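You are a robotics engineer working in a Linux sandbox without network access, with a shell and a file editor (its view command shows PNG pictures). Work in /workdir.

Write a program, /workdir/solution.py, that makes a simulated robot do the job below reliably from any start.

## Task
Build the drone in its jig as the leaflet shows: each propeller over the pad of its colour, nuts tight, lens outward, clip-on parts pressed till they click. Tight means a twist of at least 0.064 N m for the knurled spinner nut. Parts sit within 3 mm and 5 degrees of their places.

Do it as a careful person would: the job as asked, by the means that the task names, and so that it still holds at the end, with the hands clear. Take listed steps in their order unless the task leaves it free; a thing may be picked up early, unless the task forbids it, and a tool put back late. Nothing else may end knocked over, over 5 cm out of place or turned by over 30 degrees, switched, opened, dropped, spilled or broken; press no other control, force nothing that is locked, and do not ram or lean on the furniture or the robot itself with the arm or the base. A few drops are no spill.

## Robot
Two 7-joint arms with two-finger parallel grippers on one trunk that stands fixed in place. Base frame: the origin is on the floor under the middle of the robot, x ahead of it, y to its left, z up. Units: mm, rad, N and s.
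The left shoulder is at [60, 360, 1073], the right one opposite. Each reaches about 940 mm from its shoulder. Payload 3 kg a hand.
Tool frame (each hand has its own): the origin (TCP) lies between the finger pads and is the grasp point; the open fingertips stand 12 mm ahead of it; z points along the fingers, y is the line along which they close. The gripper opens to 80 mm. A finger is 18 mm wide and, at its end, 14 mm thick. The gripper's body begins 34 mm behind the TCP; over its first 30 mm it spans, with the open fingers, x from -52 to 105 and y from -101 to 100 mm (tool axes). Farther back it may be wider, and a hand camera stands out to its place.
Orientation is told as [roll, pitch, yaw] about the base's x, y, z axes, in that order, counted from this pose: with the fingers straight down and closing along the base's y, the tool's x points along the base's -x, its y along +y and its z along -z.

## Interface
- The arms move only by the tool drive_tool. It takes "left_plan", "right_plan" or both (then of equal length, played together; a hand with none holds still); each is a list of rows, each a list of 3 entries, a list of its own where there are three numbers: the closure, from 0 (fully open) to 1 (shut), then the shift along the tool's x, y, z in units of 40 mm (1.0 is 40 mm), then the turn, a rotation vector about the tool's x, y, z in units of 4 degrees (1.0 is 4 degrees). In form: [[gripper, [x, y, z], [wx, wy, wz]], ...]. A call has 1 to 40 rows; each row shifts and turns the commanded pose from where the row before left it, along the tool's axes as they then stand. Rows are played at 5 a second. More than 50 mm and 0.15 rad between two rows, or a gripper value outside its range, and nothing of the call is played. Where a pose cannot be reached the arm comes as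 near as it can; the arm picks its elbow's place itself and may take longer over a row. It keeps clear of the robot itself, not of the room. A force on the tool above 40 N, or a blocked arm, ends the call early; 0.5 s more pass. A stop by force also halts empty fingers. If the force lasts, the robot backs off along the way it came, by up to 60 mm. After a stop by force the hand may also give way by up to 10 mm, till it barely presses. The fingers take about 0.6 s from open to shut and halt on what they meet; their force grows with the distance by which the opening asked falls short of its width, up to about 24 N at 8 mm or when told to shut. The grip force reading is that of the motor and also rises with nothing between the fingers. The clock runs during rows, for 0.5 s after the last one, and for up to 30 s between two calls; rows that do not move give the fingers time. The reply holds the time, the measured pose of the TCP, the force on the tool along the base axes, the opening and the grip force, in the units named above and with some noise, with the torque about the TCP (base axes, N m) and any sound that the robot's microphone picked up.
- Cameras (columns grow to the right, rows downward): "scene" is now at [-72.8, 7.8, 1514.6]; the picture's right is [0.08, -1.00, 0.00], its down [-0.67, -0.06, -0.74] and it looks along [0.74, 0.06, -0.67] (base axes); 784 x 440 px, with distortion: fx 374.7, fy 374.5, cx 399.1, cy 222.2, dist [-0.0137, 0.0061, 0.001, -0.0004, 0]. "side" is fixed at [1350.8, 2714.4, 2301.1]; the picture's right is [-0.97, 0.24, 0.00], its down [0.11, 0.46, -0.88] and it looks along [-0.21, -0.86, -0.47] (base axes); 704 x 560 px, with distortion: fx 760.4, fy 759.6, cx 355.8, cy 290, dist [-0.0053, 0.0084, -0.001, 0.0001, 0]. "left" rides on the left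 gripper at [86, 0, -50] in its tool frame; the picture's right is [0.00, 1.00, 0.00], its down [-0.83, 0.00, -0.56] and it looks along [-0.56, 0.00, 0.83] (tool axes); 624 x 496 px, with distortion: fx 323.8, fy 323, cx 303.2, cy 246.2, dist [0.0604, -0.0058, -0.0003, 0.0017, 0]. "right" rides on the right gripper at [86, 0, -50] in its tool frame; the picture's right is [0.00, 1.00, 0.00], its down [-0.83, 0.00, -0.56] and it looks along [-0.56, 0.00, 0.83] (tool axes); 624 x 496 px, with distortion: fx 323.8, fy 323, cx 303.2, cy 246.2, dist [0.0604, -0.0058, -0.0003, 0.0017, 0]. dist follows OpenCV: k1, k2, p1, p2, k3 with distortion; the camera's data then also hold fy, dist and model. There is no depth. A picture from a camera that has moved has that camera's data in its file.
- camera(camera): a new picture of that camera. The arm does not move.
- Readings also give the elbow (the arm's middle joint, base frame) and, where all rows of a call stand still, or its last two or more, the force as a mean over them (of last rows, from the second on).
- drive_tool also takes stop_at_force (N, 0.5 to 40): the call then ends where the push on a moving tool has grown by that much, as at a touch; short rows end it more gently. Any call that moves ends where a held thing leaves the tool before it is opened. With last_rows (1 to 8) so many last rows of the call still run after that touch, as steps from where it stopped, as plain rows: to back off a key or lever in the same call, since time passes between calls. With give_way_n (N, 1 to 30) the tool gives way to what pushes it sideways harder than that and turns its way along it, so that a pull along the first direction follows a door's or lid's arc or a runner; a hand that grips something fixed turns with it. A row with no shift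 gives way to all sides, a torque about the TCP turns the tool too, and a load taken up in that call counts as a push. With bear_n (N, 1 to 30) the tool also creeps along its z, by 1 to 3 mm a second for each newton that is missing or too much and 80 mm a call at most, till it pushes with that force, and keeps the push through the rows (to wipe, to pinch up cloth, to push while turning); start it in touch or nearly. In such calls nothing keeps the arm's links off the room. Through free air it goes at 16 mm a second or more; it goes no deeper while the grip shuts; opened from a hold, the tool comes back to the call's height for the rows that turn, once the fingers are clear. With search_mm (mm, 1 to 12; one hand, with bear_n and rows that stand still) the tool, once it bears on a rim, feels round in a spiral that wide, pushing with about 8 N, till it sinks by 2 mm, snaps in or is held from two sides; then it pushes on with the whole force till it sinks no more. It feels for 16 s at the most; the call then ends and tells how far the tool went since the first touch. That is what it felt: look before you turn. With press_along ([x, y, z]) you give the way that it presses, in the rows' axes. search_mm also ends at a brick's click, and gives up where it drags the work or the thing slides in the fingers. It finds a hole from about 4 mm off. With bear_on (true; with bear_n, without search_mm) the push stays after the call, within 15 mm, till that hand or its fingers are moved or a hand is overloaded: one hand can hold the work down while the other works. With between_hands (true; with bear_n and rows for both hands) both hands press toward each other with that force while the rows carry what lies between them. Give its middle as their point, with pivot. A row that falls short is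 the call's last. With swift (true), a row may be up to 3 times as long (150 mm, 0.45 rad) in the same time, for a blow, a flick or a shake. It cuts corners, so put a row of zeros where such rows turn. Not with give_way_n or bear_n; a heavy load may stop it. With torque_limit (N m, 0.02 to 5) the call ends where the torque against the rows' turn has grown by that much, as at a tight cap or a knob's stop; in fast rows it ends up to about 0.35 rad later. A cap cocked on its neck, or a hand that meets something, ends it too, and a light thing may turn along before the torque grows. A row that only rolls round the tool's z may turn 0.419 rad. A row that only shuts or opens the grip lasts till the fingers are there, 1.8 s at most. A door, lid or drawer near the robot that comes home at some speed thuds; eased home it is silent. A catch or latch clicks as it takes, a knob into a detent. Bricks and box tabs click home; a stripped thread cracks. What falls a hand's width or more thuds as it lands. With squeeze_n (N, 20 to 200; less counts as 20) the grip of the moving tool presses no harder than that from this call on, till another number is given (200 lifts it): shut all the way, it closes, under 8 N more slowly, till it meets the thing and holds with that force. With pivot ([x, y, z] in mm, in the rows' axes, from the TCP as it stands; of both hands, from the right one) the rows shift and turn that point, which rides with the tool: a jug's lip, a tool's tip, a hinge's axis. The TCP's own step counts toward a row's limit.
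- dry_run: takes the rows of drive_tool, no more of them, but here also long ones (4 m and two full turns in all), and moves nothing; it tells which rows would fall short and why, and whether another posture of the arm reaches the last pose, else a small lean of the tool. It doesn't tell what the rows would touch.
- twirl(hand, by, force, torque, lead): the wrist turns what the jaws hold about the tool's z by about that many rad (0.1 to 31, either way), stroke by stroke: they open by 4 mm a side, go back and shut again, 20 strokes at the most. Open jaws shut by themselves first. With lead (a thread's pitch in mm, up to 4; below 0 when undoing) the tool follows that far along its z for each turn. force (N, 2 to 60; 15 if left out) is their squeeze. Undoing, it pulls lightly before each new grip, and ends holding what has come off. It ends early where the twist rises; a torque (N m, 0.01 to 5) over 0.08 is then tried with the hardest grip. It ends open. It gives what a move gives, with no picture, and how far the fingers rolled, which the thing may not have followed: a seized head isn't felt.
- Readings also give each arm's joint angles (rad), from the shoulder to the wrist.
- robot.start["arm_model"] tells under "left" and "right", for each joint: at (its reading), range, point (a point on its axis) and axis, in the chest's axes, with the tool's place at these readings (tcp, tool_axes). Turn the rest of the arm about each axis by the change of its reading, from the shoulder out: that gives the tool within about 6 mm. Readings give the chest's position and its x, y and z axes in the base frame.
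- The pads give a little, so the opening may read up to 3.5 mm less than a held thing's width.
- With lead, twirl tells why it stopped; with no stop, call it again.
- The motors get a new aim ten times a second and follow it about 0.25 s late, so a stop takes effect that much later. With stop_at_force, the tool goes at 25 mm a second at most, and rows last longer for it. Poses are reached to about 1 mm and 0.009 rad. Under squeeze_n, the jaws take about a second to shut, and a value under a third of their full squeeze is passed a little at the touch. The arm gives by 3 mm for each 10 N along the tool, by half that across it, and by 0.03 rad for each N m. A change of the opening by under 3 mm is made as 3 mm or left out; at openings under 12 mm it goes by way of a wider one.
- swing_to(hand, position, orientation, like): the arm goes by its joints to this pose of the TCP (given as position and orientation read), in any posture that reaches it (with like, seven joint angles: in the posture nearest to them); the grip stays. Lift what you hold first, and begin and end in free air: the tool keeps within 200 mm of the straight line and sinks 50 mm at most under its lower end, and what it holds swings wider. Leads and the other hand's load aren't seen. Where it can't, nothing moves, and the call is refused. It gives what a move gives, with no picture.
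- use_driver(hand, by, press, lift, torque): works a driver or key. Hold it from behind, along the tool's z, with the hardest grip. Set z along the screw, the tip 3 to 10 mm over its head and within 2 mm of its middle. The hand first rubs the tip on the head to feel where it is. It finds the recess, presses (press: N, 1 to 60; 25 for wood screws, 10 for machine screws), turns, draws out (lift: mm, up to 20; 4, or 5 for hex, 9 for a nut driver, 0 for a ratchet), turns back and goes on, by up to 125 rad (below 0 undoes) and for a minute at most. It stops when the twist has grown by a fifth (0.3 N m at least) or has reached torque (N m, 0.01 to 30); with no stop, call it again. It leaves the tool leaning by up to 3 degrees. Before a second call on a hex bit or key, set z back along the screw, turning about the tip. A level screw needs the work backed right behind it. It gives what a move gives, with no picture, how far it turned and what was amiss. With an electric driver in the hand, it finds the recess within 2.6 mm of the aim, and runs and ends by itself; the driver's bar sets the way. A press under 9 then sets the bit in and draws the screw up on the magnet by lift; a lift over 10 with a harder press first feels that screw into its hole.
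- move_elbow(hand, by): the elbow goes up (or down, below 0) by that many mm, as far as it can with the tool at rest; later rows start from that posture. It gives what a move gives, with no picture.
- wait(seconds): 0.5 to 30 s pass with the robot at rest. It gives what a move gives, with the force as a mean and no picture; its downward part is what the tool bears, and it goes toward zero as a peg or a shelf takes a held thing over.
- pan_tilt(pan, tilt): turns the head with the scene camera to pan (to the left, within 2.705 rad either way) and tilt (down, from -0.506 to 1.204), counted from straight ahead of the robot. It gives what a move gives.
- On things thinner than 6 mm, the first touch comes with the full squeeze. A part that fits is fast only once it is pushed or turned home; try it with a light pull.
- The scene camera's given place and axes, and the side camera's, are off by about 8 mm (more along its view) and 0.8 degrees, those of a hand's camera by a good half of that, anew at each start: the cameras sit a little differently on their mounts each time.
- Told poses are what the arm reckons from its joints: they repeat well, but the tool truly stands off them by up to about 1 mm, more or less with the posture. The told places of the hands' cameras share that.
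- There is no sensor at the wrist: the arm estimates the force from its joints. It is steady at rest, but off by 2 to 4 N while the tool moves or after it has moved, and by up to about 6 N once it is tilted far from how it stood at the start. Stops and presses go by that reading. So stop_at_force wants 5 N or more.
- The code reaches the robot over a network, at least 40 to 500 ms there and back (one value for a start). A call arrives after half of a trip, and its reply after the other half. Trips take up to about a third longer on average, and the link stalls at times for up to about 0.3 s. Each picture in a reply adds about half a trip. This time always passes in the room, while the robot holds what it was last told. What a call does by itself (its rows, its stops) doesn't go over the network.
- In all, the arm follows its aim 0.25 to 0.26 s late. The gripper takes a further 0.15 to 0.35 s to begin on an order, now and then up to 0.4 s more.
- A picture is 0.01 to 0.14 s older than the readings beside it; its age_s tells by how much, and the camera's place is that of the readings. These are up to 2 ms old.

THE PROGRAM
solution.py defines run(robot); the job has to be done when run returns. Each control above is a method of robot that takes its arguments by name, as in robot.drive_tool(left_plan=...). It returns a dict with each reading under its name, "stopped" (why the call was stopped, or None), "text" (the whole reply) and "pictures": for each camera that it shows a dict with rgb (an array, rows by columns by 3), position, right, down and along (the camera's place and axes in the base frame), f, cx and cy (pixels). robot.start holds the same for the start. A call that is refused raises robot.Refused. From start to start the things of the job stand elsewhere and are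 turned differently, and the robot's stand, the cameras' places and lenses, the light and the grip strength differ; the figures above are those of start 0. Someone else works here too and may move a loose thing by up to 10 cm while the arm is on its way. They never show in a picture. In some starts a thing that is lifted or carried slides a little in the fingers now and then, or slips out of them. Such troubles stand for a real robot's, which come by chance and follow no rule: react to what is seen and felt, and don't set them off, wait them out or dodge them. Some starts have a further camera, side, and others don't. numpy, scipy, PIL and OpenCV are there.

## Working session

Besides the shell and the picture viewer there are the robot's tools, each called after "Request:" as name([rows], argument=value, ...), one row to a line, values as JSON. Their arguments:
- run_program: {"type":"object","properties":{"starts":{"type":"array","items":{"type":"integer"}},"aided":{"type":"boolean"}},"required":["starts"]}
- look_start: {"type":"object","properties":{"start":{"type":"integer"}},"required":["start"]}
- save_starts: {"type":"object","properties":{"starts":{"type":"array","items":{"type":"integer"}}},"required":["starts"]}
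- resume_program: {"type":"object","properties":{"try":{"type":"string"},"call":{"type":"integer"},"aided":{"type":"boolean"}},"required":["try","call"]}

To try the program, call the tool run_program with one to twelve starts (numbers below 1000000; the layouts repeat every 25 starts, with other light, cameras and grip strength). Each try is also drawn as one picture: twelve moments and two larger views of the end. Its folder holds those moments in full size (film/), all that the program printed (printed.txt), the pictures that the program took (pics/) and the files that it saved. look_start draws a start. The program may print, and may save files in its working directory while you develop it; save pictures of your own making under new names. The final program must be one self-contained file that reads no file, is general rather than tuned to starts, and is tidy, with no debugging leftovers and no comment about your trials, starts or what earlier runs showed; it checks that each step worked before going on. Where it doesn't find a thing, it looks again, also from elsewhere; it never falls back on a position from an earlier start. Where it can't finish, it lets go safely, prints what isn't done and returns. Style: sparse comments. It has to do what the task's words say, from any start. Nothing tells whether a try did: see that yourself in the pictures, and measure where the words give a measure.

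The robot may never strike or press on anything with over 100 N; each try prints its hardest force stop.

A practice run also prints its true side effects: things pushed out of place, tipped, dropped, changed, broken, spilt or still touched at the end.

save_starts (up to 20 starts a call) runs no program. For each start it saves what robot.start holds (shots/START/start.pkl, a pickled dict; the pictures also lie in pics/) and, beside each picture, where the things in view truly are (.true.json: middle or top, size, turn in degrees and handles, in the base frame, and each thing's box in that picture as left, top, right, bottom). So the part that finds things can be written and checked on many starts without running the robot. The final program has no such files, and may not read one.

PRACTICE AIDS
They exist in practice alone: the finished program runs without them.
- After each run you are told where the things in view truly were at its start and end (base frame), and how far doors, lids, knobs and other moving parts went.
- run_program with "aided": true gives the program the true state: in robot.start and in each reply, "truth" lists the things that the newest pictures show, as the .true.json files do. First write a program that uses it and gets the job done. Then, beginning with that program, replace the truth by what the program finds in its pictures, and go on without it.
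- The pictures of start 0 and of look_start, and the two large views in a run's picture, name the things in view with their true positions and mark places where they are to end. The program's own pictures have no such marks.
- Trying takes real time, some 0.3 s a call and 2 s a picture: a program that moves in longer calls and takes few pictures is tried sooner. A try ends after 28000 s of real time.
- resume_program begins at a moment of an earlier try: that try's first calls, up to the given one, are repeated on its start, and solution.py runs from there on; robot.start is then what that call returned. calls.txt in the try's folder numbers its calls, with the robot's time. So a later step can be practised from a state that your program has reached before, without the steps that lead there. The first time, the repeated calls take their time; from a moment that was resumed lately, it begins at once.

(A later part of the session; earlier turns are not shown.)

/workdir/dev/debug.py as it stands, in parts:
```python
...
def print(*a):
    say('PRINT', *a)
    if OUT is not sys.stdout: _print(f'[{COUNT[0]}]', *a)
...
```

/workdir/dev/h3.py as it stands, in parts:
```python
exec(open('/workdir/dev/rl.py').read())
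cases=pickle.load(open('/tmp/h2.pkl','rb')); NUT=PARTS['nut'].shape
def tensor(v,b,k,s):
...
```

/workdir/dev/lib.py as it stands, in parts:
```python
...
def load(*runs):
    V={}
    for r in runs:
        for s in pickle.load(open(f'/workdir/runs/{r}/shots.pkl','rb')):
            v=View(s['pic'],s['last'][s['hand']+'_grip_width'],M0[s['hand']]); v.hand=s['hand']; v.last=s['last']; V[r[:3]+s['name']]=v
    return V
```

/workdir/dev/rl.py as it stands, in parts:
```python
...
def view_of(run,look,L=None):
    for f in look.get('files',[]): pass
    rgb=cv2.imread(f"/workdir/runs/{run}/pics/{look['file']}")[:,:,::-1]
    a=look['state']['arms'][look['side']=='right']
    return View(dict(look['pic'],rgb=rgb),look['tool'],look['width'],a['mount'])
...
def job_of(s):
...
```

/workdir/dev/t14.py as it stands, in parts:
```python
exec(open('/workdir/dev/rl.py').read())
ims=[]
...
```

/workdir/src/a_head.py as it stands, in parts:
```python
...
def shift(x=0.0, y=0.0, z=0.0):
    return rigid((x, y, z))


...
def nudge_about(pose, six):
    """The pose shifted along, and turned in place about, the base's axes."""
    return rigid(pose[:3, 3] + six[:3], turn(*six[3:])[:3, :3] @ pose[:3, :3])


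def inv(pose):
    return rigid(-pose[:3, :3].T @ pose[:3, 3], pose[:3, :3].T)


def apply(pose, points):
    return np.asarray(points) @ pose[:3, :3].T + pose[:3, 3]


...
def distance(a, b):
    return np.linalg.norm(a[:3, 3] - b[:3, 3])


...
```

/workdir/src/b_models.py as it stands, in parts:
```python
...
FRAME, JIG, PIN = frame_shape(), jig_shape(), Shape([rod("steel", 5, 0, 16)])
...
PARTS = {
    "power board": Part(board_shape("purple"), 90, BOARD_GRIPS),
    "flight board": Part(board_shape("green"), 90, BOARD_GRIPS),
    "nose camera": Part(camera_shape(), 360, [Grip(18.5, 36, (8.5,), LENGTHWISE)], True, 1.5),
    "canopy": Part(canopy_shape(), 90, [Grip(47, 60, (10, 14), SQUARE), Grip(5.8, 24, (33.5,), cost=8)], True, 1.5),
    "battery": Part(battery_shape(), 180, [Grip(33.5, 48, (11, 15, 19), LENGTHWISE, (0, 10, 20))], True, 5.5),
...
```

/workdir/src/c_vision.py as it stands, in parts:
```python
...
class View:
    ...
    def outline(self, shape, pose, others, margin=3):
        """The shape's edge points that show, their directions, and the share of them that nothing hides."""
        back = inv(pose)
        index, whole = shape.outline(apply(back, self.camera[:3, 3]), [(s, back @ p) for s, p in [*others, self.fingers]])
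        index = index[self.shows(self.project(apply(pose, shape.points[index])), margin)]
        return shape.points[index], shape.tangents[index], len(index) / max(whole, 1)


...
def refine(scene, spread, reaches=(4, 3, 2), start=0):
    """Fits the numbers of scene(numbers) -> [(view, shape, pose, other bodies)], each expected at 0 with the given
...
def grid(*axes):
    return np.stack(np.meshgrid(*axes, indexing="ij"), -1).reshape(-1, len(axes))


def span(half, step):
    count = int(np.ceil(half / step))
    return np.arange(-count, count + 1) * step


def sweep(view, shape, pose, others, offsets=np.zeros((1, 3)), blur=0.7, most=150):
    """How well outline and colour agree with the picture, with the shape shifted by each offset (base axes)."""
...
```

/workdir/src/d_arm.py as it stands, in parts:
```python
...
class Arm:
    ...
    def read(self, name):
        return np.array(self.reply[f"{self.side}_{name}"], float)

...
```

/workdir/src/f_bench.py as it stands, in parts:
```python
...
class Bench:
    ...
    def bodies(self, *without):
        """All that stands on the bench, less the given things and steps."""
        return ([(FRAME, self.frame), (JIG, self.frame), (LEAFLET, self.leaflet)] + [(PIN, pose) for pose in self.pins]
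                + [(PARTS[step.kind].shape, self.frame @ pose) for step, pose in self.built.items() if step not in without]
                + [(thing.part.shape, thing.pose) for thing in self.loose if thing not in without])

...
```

View /workdir/v/b.png

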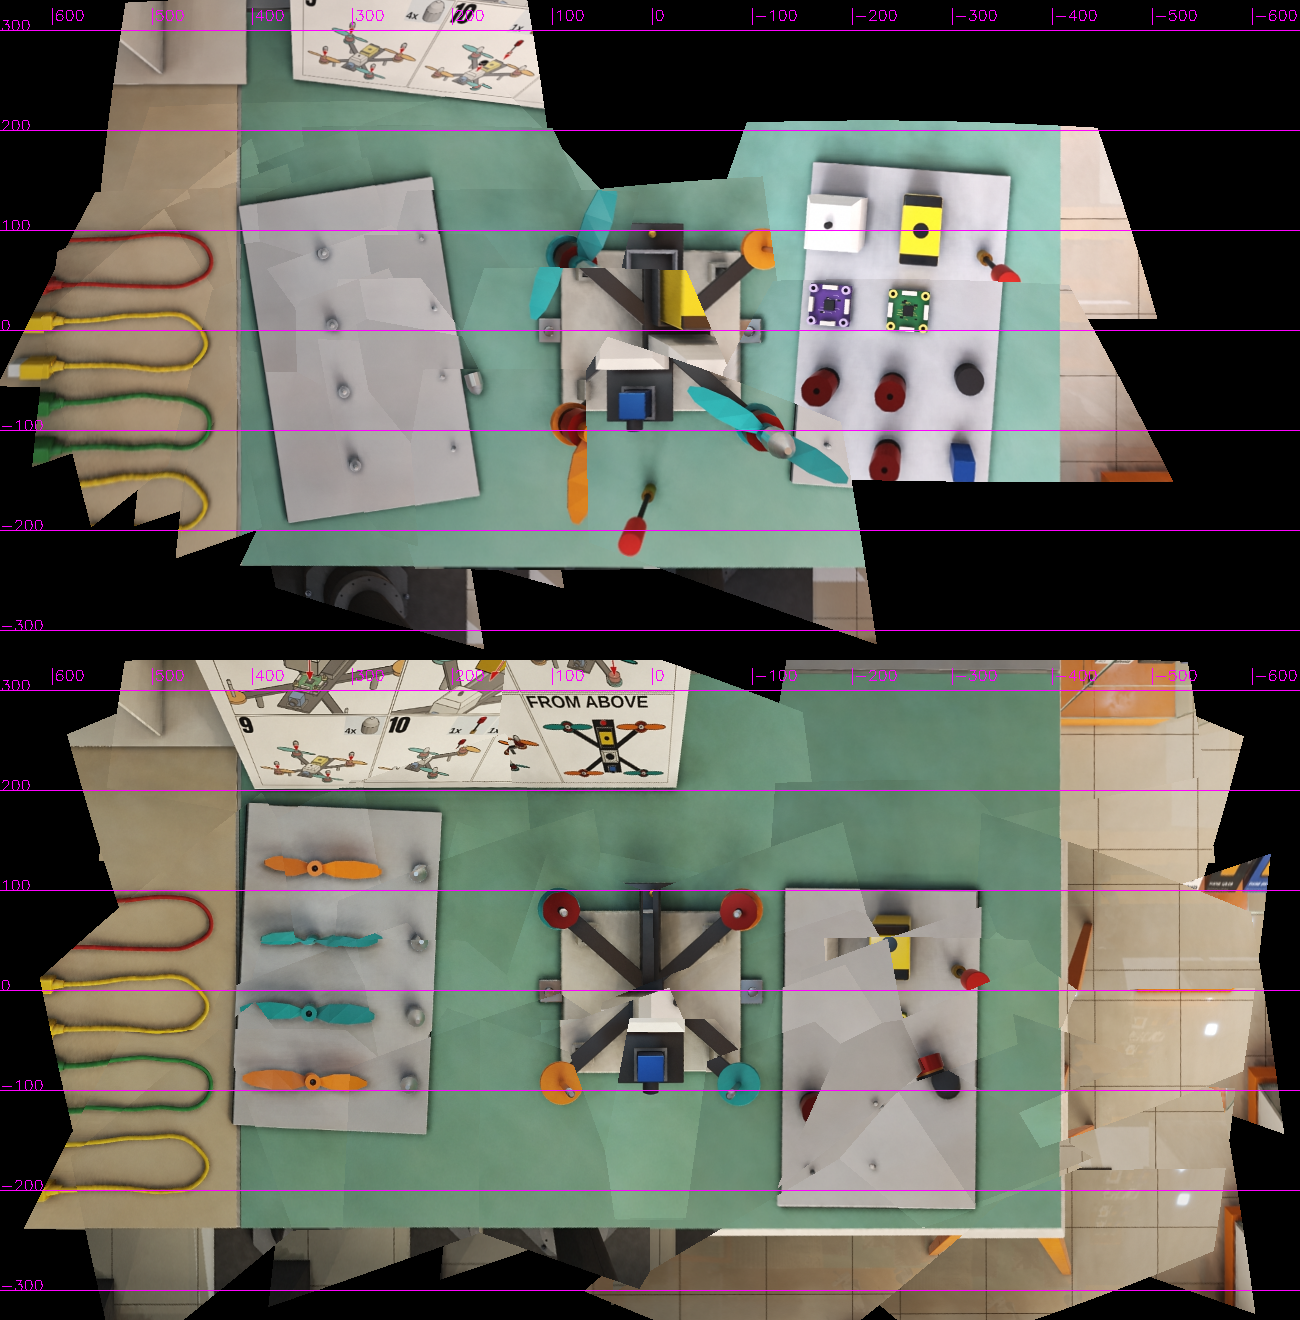

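View /workdir/v/a.png

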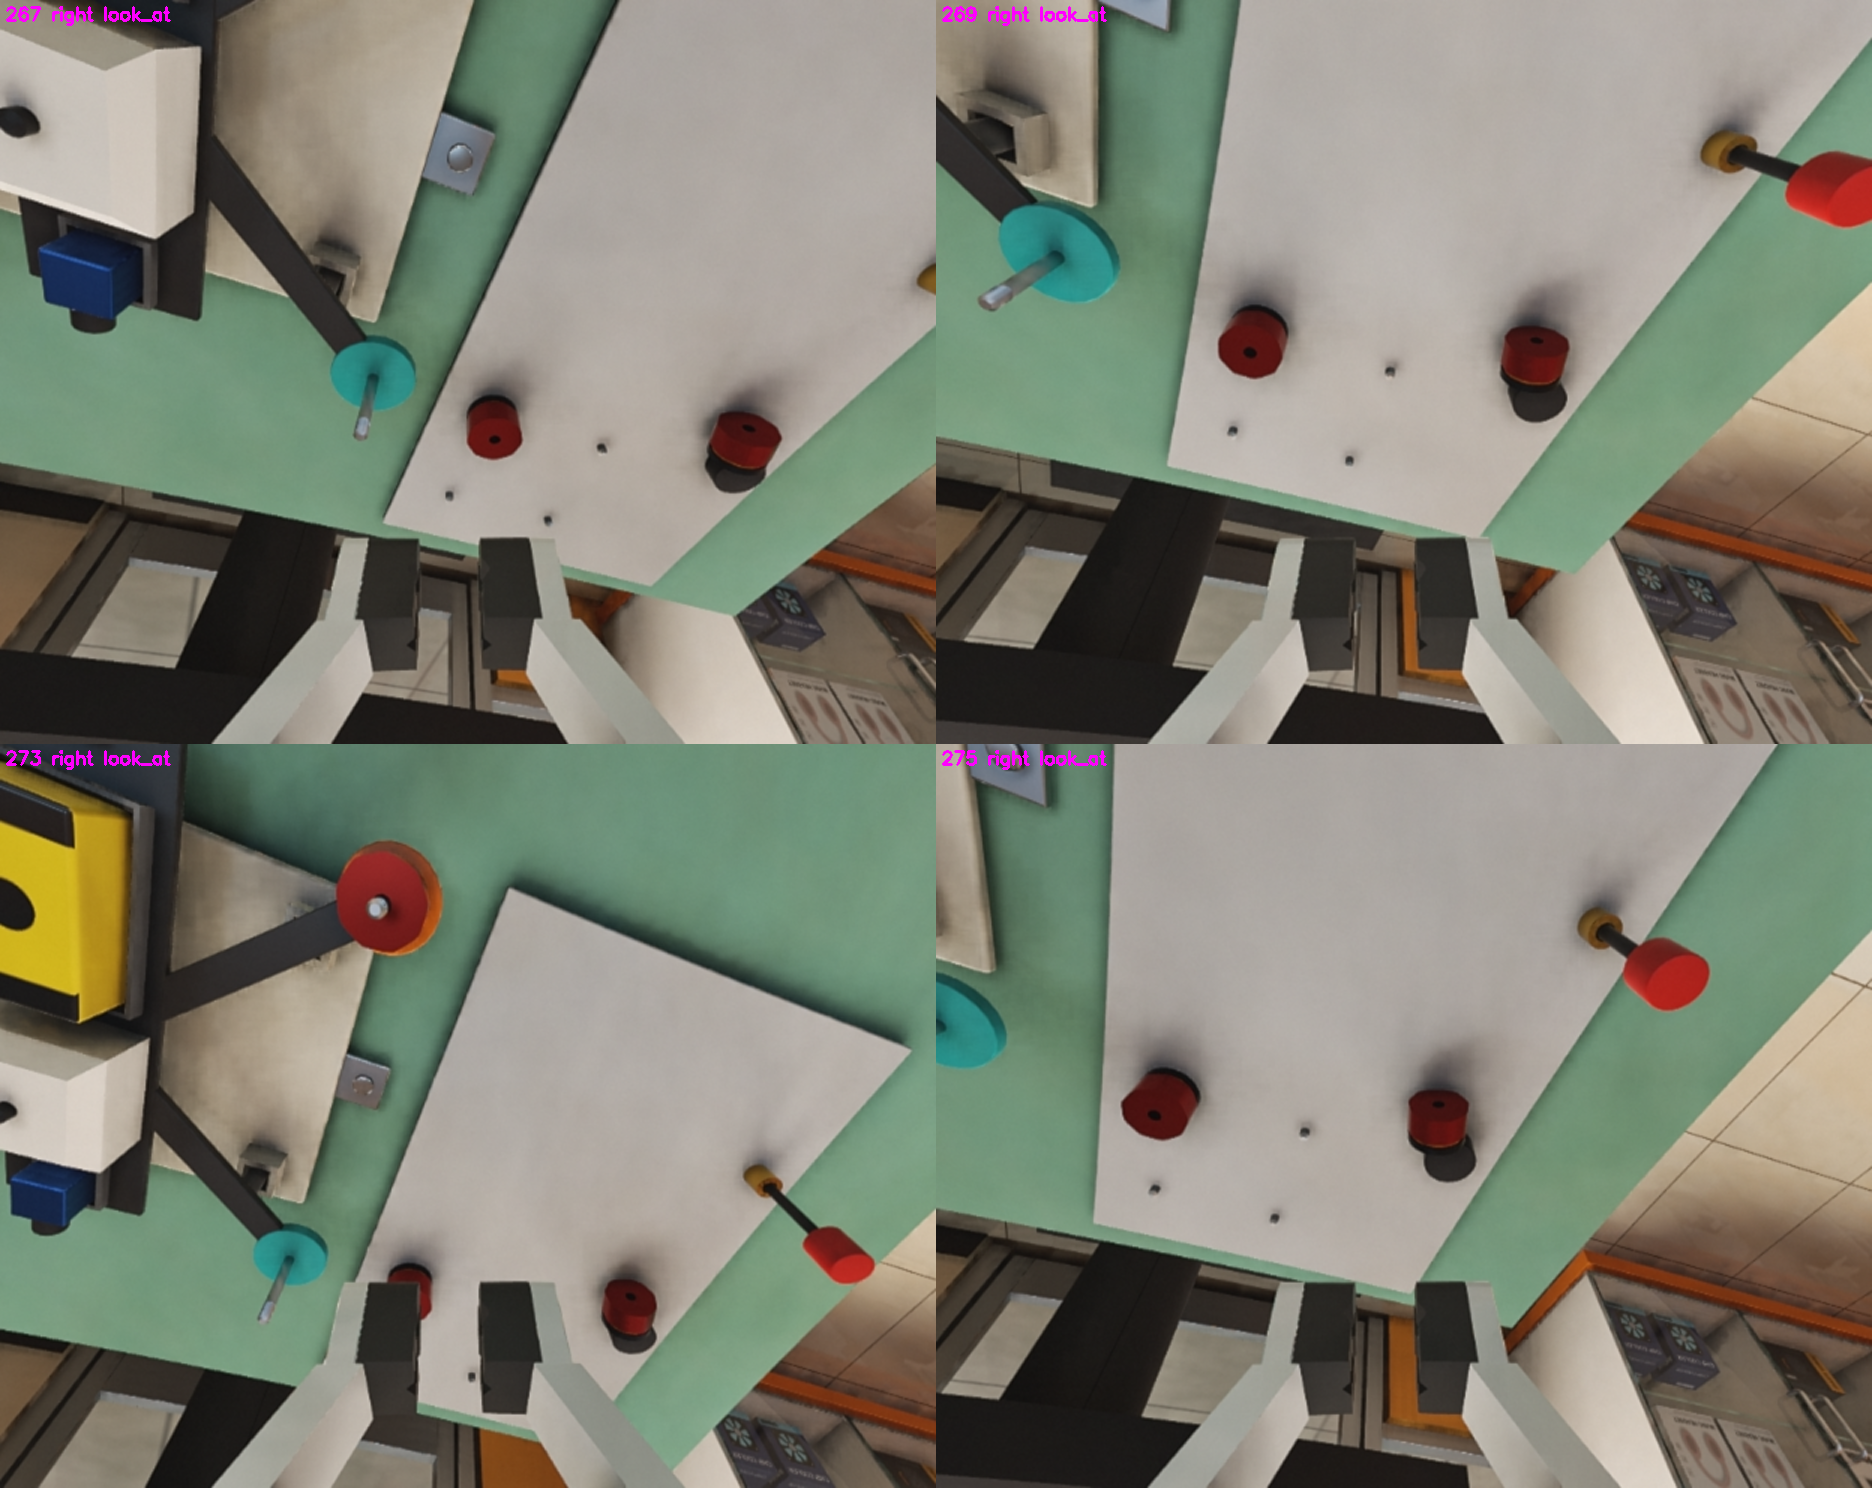

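```bash
cd /workdir; grep -n -B3 -A4 "fell" runs/018_start1/log.txt | cut -c1-330 | head -60; sed -n '646,652p' runs/018_start1/calls.txt | cut -c1-300
```

```text
335-[ 637   1538]   frame [769.18  63.74 779.31] 0.14 [0.66, 0.66]
336-[ 637   1538]   sight [ 0.26  0.64 20.35 -0.03 -1.15  0.29] F [-0.1  0.4 -0.6] w 15.2
337-[ 640   1542]   lower True off [ 0.38 -0.58  2.51] F [-0.8  1.2  3.7]
338:[ 642   1550] PRINT the right arm fell 56 mm short.
339-[ 642   1550]  RECOVER [('left', array([865.7,  63.5, 842. ]), 15.2, array([-2.46, -1.25,  2.53,  0.95,  0.82,  0.66, -3.47])), ('right', array([668.7, -59.7, 871.6]), 28.3, array([0.23, 0.67, 0.14, 1.67, 0.57, 0.9 , 0.97]))]
340-[ 647   1565]   load [-0.1  -0.04  0.06 -0.03  0.05 -0.01] [0.72, 0.72]
341-[ 650   1569]   lower True off [ 0.47 -0.28  1.17] F [-0.9  0.2 -0.8]
342-[ 654   1573]  take antenna left cost 10.0 w15.8 [594.68   3.15 742.3 ] az20 t27 W534 b27 r-76 s56 -> az-20 t27 W690 b29 r-179 s0
--
345-[ 663   1586]   frame [768.99  63.79 779.39] 0.2 [0.68, 0.68]
346-[ 663   1586]   sight [ 0.7  -0.24 20.06 -0.53 -1.07  0.19] F [ 0.  -0.5 -1. ] w 15.2
347-[ 666   1590]   lower True off [ 0.16 -0.03  2.24] F [-0.4  0.8  2.9]
348:[ 668   1598] PRINT the right arm fell 62 mm short.
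349-[ 668   1598]  RECOVER [('left', array([864.6,  64.6, 842.3]), 15.2, array([-2.45, -1.24,  2.54,  0.97,  0.8 ,  0.65, -3.45])), ('right', array([668.6, -61.4, 876.1]), 28.3, array([0.25, 0.65, 0.13, 1.68, 0.58, 0.91, 0.93]))]
350-[ 673   1613]   load [ 1.16  0.2  -0.33  0.01 -0.41  0.01] [0.69, 0.7]
351-[ 675   1615]   lower True off [ 0.18 -0.06  0.52] F [-1.8  0.5 -1.4]
352-[ 679   1619]  take antenna left cost 9.9 w15.8 [594.22   3.43 742.39] az20 t27 W533 b27 r-76 s56 -> az-20 t27 W690 b29 r-179 s0
--
362-[ 695   1641]   frame [769.01  64.14 779.36] 0.16 [0.68, 0.68]
363-[ 695   1641]   sight [ 0.01 -0.09 18.97  0.27  0.81  0.16] F [ 0.1  0.5 -1.7] w 15.2
364-[ 698   1645]   lower True off [ 0.79 -0.57  2.55] F [-0.4  0.7  3. ]
365:[ 700   1653] PRINT the right arm fell 84 mm short.
366-[ 700   1653]  RECOVER [('left', array([864.9,  64.4, 842.9]), 15.2, array([-2.46, -1.23,  2.55,  0.99,  0.81,  0.63, -3.46])), ('right', array([661.5, -72.1, 877.3]), 28.3, array([0.3 , 0.56, 0.11, 1.84, 0.41, 0.66, 1.28]))]
367-[ 705   1668]   load [ 0.57  0.15  0.03  0.16 -0.57 -0.02] [0.66, 0.67]
368-[ 708   1672]   lower True off [ 0.14 -0.94  0.87] F [-0.5  1.5  3.1]
369-[ 712   1676]  take antenna left cost 9.9 w15.8 [592.98   2.39 742.4 ] az20 t27 W533 b27 r-76 s56 -> az-20 t27 W690 b29 r-179 s0
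--
372-[ 721   1690]   frame [768.95  64.14 779.29] 0.14 [0.67, 0.68]
373-[ 721   1690]   sight [ 0.87  0.   20.97 -0.93 -1.03 -0.08] F [-0.5  0.7 -2.1] w 15.2
374-[ 724   1694]   lower True off [ 0.46 -0.07  2.68] F [-1.5  1.3  1.3]
375:[ 726   1701] PRINT the right arm fell 58 mm short.
376-[ 726   1701]  RECOVER [('left', array([864.7,  64.9, 842.8]), 15.2, array([-2.47, -1.24,  2.56,  0.97,  0.77,  0.65, -3.44])), ('right', array([667.5, -59.5, 871.6]), 28.3, array([0.29, 0.66, 0.07, 1.67, 0.62, 0.92, 0.92]))]
377-[ 731   1716]   load [ 1.4   0.21  0.34  0.24 -1.29  0.01] [0.73, 0.73]
378-[ 733   1719]   lower True off [ 0.69 -0.13  1.64] F [-1.4  1.4  2.6]
379-[ 737   1722]  take antenna left cost 9.9 w15.8 [594.66   3.18 742.28] az20 t27 W534 b27 r-76 s56 -> az-20 t27 W690 b29 r-179 s0
--
382-[ 746   1736]   frame [769.06  63.96 779.32] 0.17 [0.66, 0.67]
383-[ 746   1736]   sight [-0.07 -0.01 19.78 -0.2   0.02  0.24] F [-0.3  1.3 -1.4] w 15.2
384-[ 749   1740]   lower True off [0.23 0.01 1.66] F [0.  0.  2.4]
385:[ 751   1748] PRINT the right arm fell 86 mm short.
386-[ 751   1748] PRINT Not done: install antenna, install puck
387-[ 751   1748]  RECOVER [('left', array([864.3,  64.9, 842.1]), 15.2, array([-2.47, -1.22,  2.58,  1.  ,  0.77,  0.61, -3.46])), ('right', array([661.4, -72.4, 878.9]), 28.3, array([0.36, 0.55, 0.04, 1.84, 0.46, 0.67, 1.24]))]
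388-[ 756   1763]   load [ 0.51  0.01 -0.05 -0.01 -0.35 -0.02] [0.71, 0.71]
389-[ 759   1767]   lower True off [-0.15 -0.09  0.85] F [ 0.   1.2 -0.5]
646 1564.9 s drive_tool
647 1565.2 s camera
648 1566.5 s drive_tool
649 1567.7 s drive_tool
650 1568.9 s drive_tool
651 1569.8 s drive_tool
652 1571.2 s drive_tool
```

```bash
cd /workdir; cat > dev/h7.py <<'EOF'
exec(open('/workdir/dev/rl.py').read())
cases=pickle.load(open('/tmp/h2.pkl','rb')); NUT=PARTS['nut'].shape; R=[]; rng=np.random.default_rng(0)
for c in cases:
    v=view_of(c['run'],c['l'])
    for p in c['vis']:
        d=distance(v.camera,p)
        if d>200: continue
        p0=shift(*rng.uniform(-3,3,2))@p; off=grid(span(7,.75),span(7,.75),[0])
        s=sweep(v,NUT,p0,[],off,.8); rough=shift(*off[s.argmax()])@p0; row=[d,sweep(v,NUT,rough,[])[0],*(rough-p)[:2,3]]
        for reaches in ((4,3,2),(2,2)):
            n,share=refine(lambda n:[(v,NUT,nudge_about(rough,n),[])],[2,2,.7,.1,.1,3],reaches); q=nudge_about(rough,n)
            row+=[sweep(v,NUT,q,[])[0],share,distance(q,rough)]
        R.append(row)
R=np.array(R); print(len(R)); print(np.percentile(R,[0,2,10,50,90,98,100],axis=0))
EOF
OMP_NUM_THREADS=1 python3 dev/h7.py
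cat > dev/h8.py <<'EOF'
exec(open('/workdir/dev/rl.py').read())
O=sum((pickle.load(open(f'/tmp/h4_{p}.pkl','rb')) for p in (0,1)),[]); D=pickle.load(open('/tmp/h1.pkl','rb')); V={}
R=collections.defaultdict(list)
for o in O:
    if o[4]<.25: continue
    run,l=D[o[8]]; j=job_of(l['state']); 
    if o[2]: j.loose=[]
    if o[8] not in V: V={o[8]:view_of(run,l)}
    v=V[o[8]]; sh=PARTS[o[3]].shape; B=[b for b in j.bodies() if b[0] is not PIN]
    loc=apply(inv(j.frame),o[7][:3,3])
    if loc[0]<-235 or abs(loc[1])>408: continue
    n,share=refine(lambda n:[(v,sh,nudge_about(o[7],n),B)],[2,2,1,.1,.1,4],(5,3,2)); q=nudge_about(o[7],n)
    s=sweep(v,sh,q,B)[0]*min(1,1.5*v.outline(sh,q,B)[2]); tp=o[6]==o[3] and o[5]<7
    R[o[3],tp].append((s,share,s*np.sqrt(share),run[2]+run[-1],o[1]))
for k in PARTS:
    a=np.array([r[:3] for r in R[k,True]]); print(k,'TP p5,20,50: sweep',np.percentile(a[:,0],[5,20,50]),'share',np.percentile(a[:,1],[5,20,50]),'mix',np.percentile(a[:,2],[5,20,50]))
    print('    FP',[tuple(round(float(x),2) for x in r[:3])+r[3:] for r in sorted(R[k,False],key=lambda r:-r[2])[:5]])
EOF
OMP_NUM_THREADS=1 python3 dev/h8.py
```

```text
43
[[120.88   0.3   -0.23  -0.7    0.32   0.58   0.01   0.32   0.58   0.02]
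 [121.41   0.33  -0.21  -0.44   0.34   0.58   0.09   0.34   0.6    0.1 ]
 [131.4    0.36  -0.1   -0.     0.37   0.65   0.15   0.37   0.64   0.14]
 [150.14   0.43   0.5    0.69   0.46   0.75   0.3    0.46   0.74   0.29]
 [180.76   0.5    1.18   1.18   0.53   0.85   0.49   0.53   0.84   0.48]
 [187.88   0.53   1.58   1.79   0.56   0.9    0.56   0.56   0.9    0.54]
 [189.49   0.55   1.67   1.8    0.61   0.93   0.61   0.61   0.93   0.54]]
power board TP p5,20,50: sweep [0.61 0.65 0.68] share [0.77 0.81 0.83] mix [0.56 0.59 0.62]
    FP []
flight board TP p5,20,50: sweep [0.34 0.57 0.66] share [0.48 0.82 0.87] mix [0.24 0.45 0.61]
    FP []
nose camera TP p5,20,50: sweep [0.45 0.48 0.51] share [0.85 0.93 0.95] mix [0.42 0.46 0.5 ]
    FP []
canopy TP p5,20,50: sweep [0.51 0.57 0.6 ] share [0.86 0.9  0.93] mix [0.5  0.54 0.58]
    FP [(0.39, 0.39, 0.25, '82', 324), (0.39, 0.38, 0.24, '85', 406), (0.37, 0.39, 0.23, '85', 400), (0.36, 0.4, 0.23, '86', 271), (0.36, 0.39, 0.23, '85', 397)]
battery TP p5,20,50: sweep [0.55 0.57 0.69] share [0.87 0.9  0.94] mix [0.52 0.54 0.65]
    FP [(0.67, 0.68, 0.56, '86', 138)]
motor TP p5,20,50: sweep [0.48 0.58 0.64] share [0.65 0.76 0.82] mix [0.39 0.53 0.58]
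    FP [(0.43, 0.46, 0.29, '86', 273), (0.43, 0.41, 0.28, '86', 275), (0.35, 0.42, 0.23, '87', 27), (0.37, 0.37, 0.22, '86', 269), (0.34, 0.32, 0.19, '86', 267)]
orange propeller TP p5,20,50: sweep [0.7  0.71 0.73] share [0.93 0.97 0.98] mix [0.69 0.7  0.72]
    FP [(0.34, 0.61, 0.27, '84', 435), (0.31, 0.71, 0.26, '83', 380), (0.3, 0.5, 0.21, '84', 423), (0.3, 0.34, 0.17, '84', 22), (0.29, 0.34, 0.17, '87', 22)]
teal propeller TP p5,20,50: sweep [0.6  0.62 0.66] share [0.88 0.93 0.96] mix [0.59 0.61 0.64]
    FP [(0.25, 0.47, 0.17, '84', 24), (0.29, 0.29, 0.16, '85', 24), (0.28, 0.26, 0.14, '75', 24)]
nut TP p5,20,50: sweep [0.39 0.43 0.48] share [0.61 0.72 0.8 ] mix [0.31 0.37 0.42]
    FP [(0.36, 0.92, 0.34, '85', 400), (0.32, 0.9, 0.3, '85', 392), (0.3, 0.91, 0.29, '85', 397), (0.37, 0.6, 0.29, '83', 374), (0.35, 0.59, 0.27, '86', 273)]
puck TP p5,20,50: sweep [0.67 0.74 0.75] share [0.78 0.92 0.95] mix [0.59 0.71 0.73]
    FP [(0.27, 0.33, 0.15, '74', 29)]
antenna TP p5,20,50: sweep [0.56 0.6  0.64] share [0.85 0.91 0.93] mix [0.52 0.57 0.62]
    FP [(0.71, 0.94, 0.69, '85', 119), (0.65, 0.83, 0.59, '80', 292), (0.62, 0.86, 0.57, '83', 372), (0.49, 0.72, 0.41, '83', 378), (0.3, 0.21, 0.14, '83', 29)]
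```

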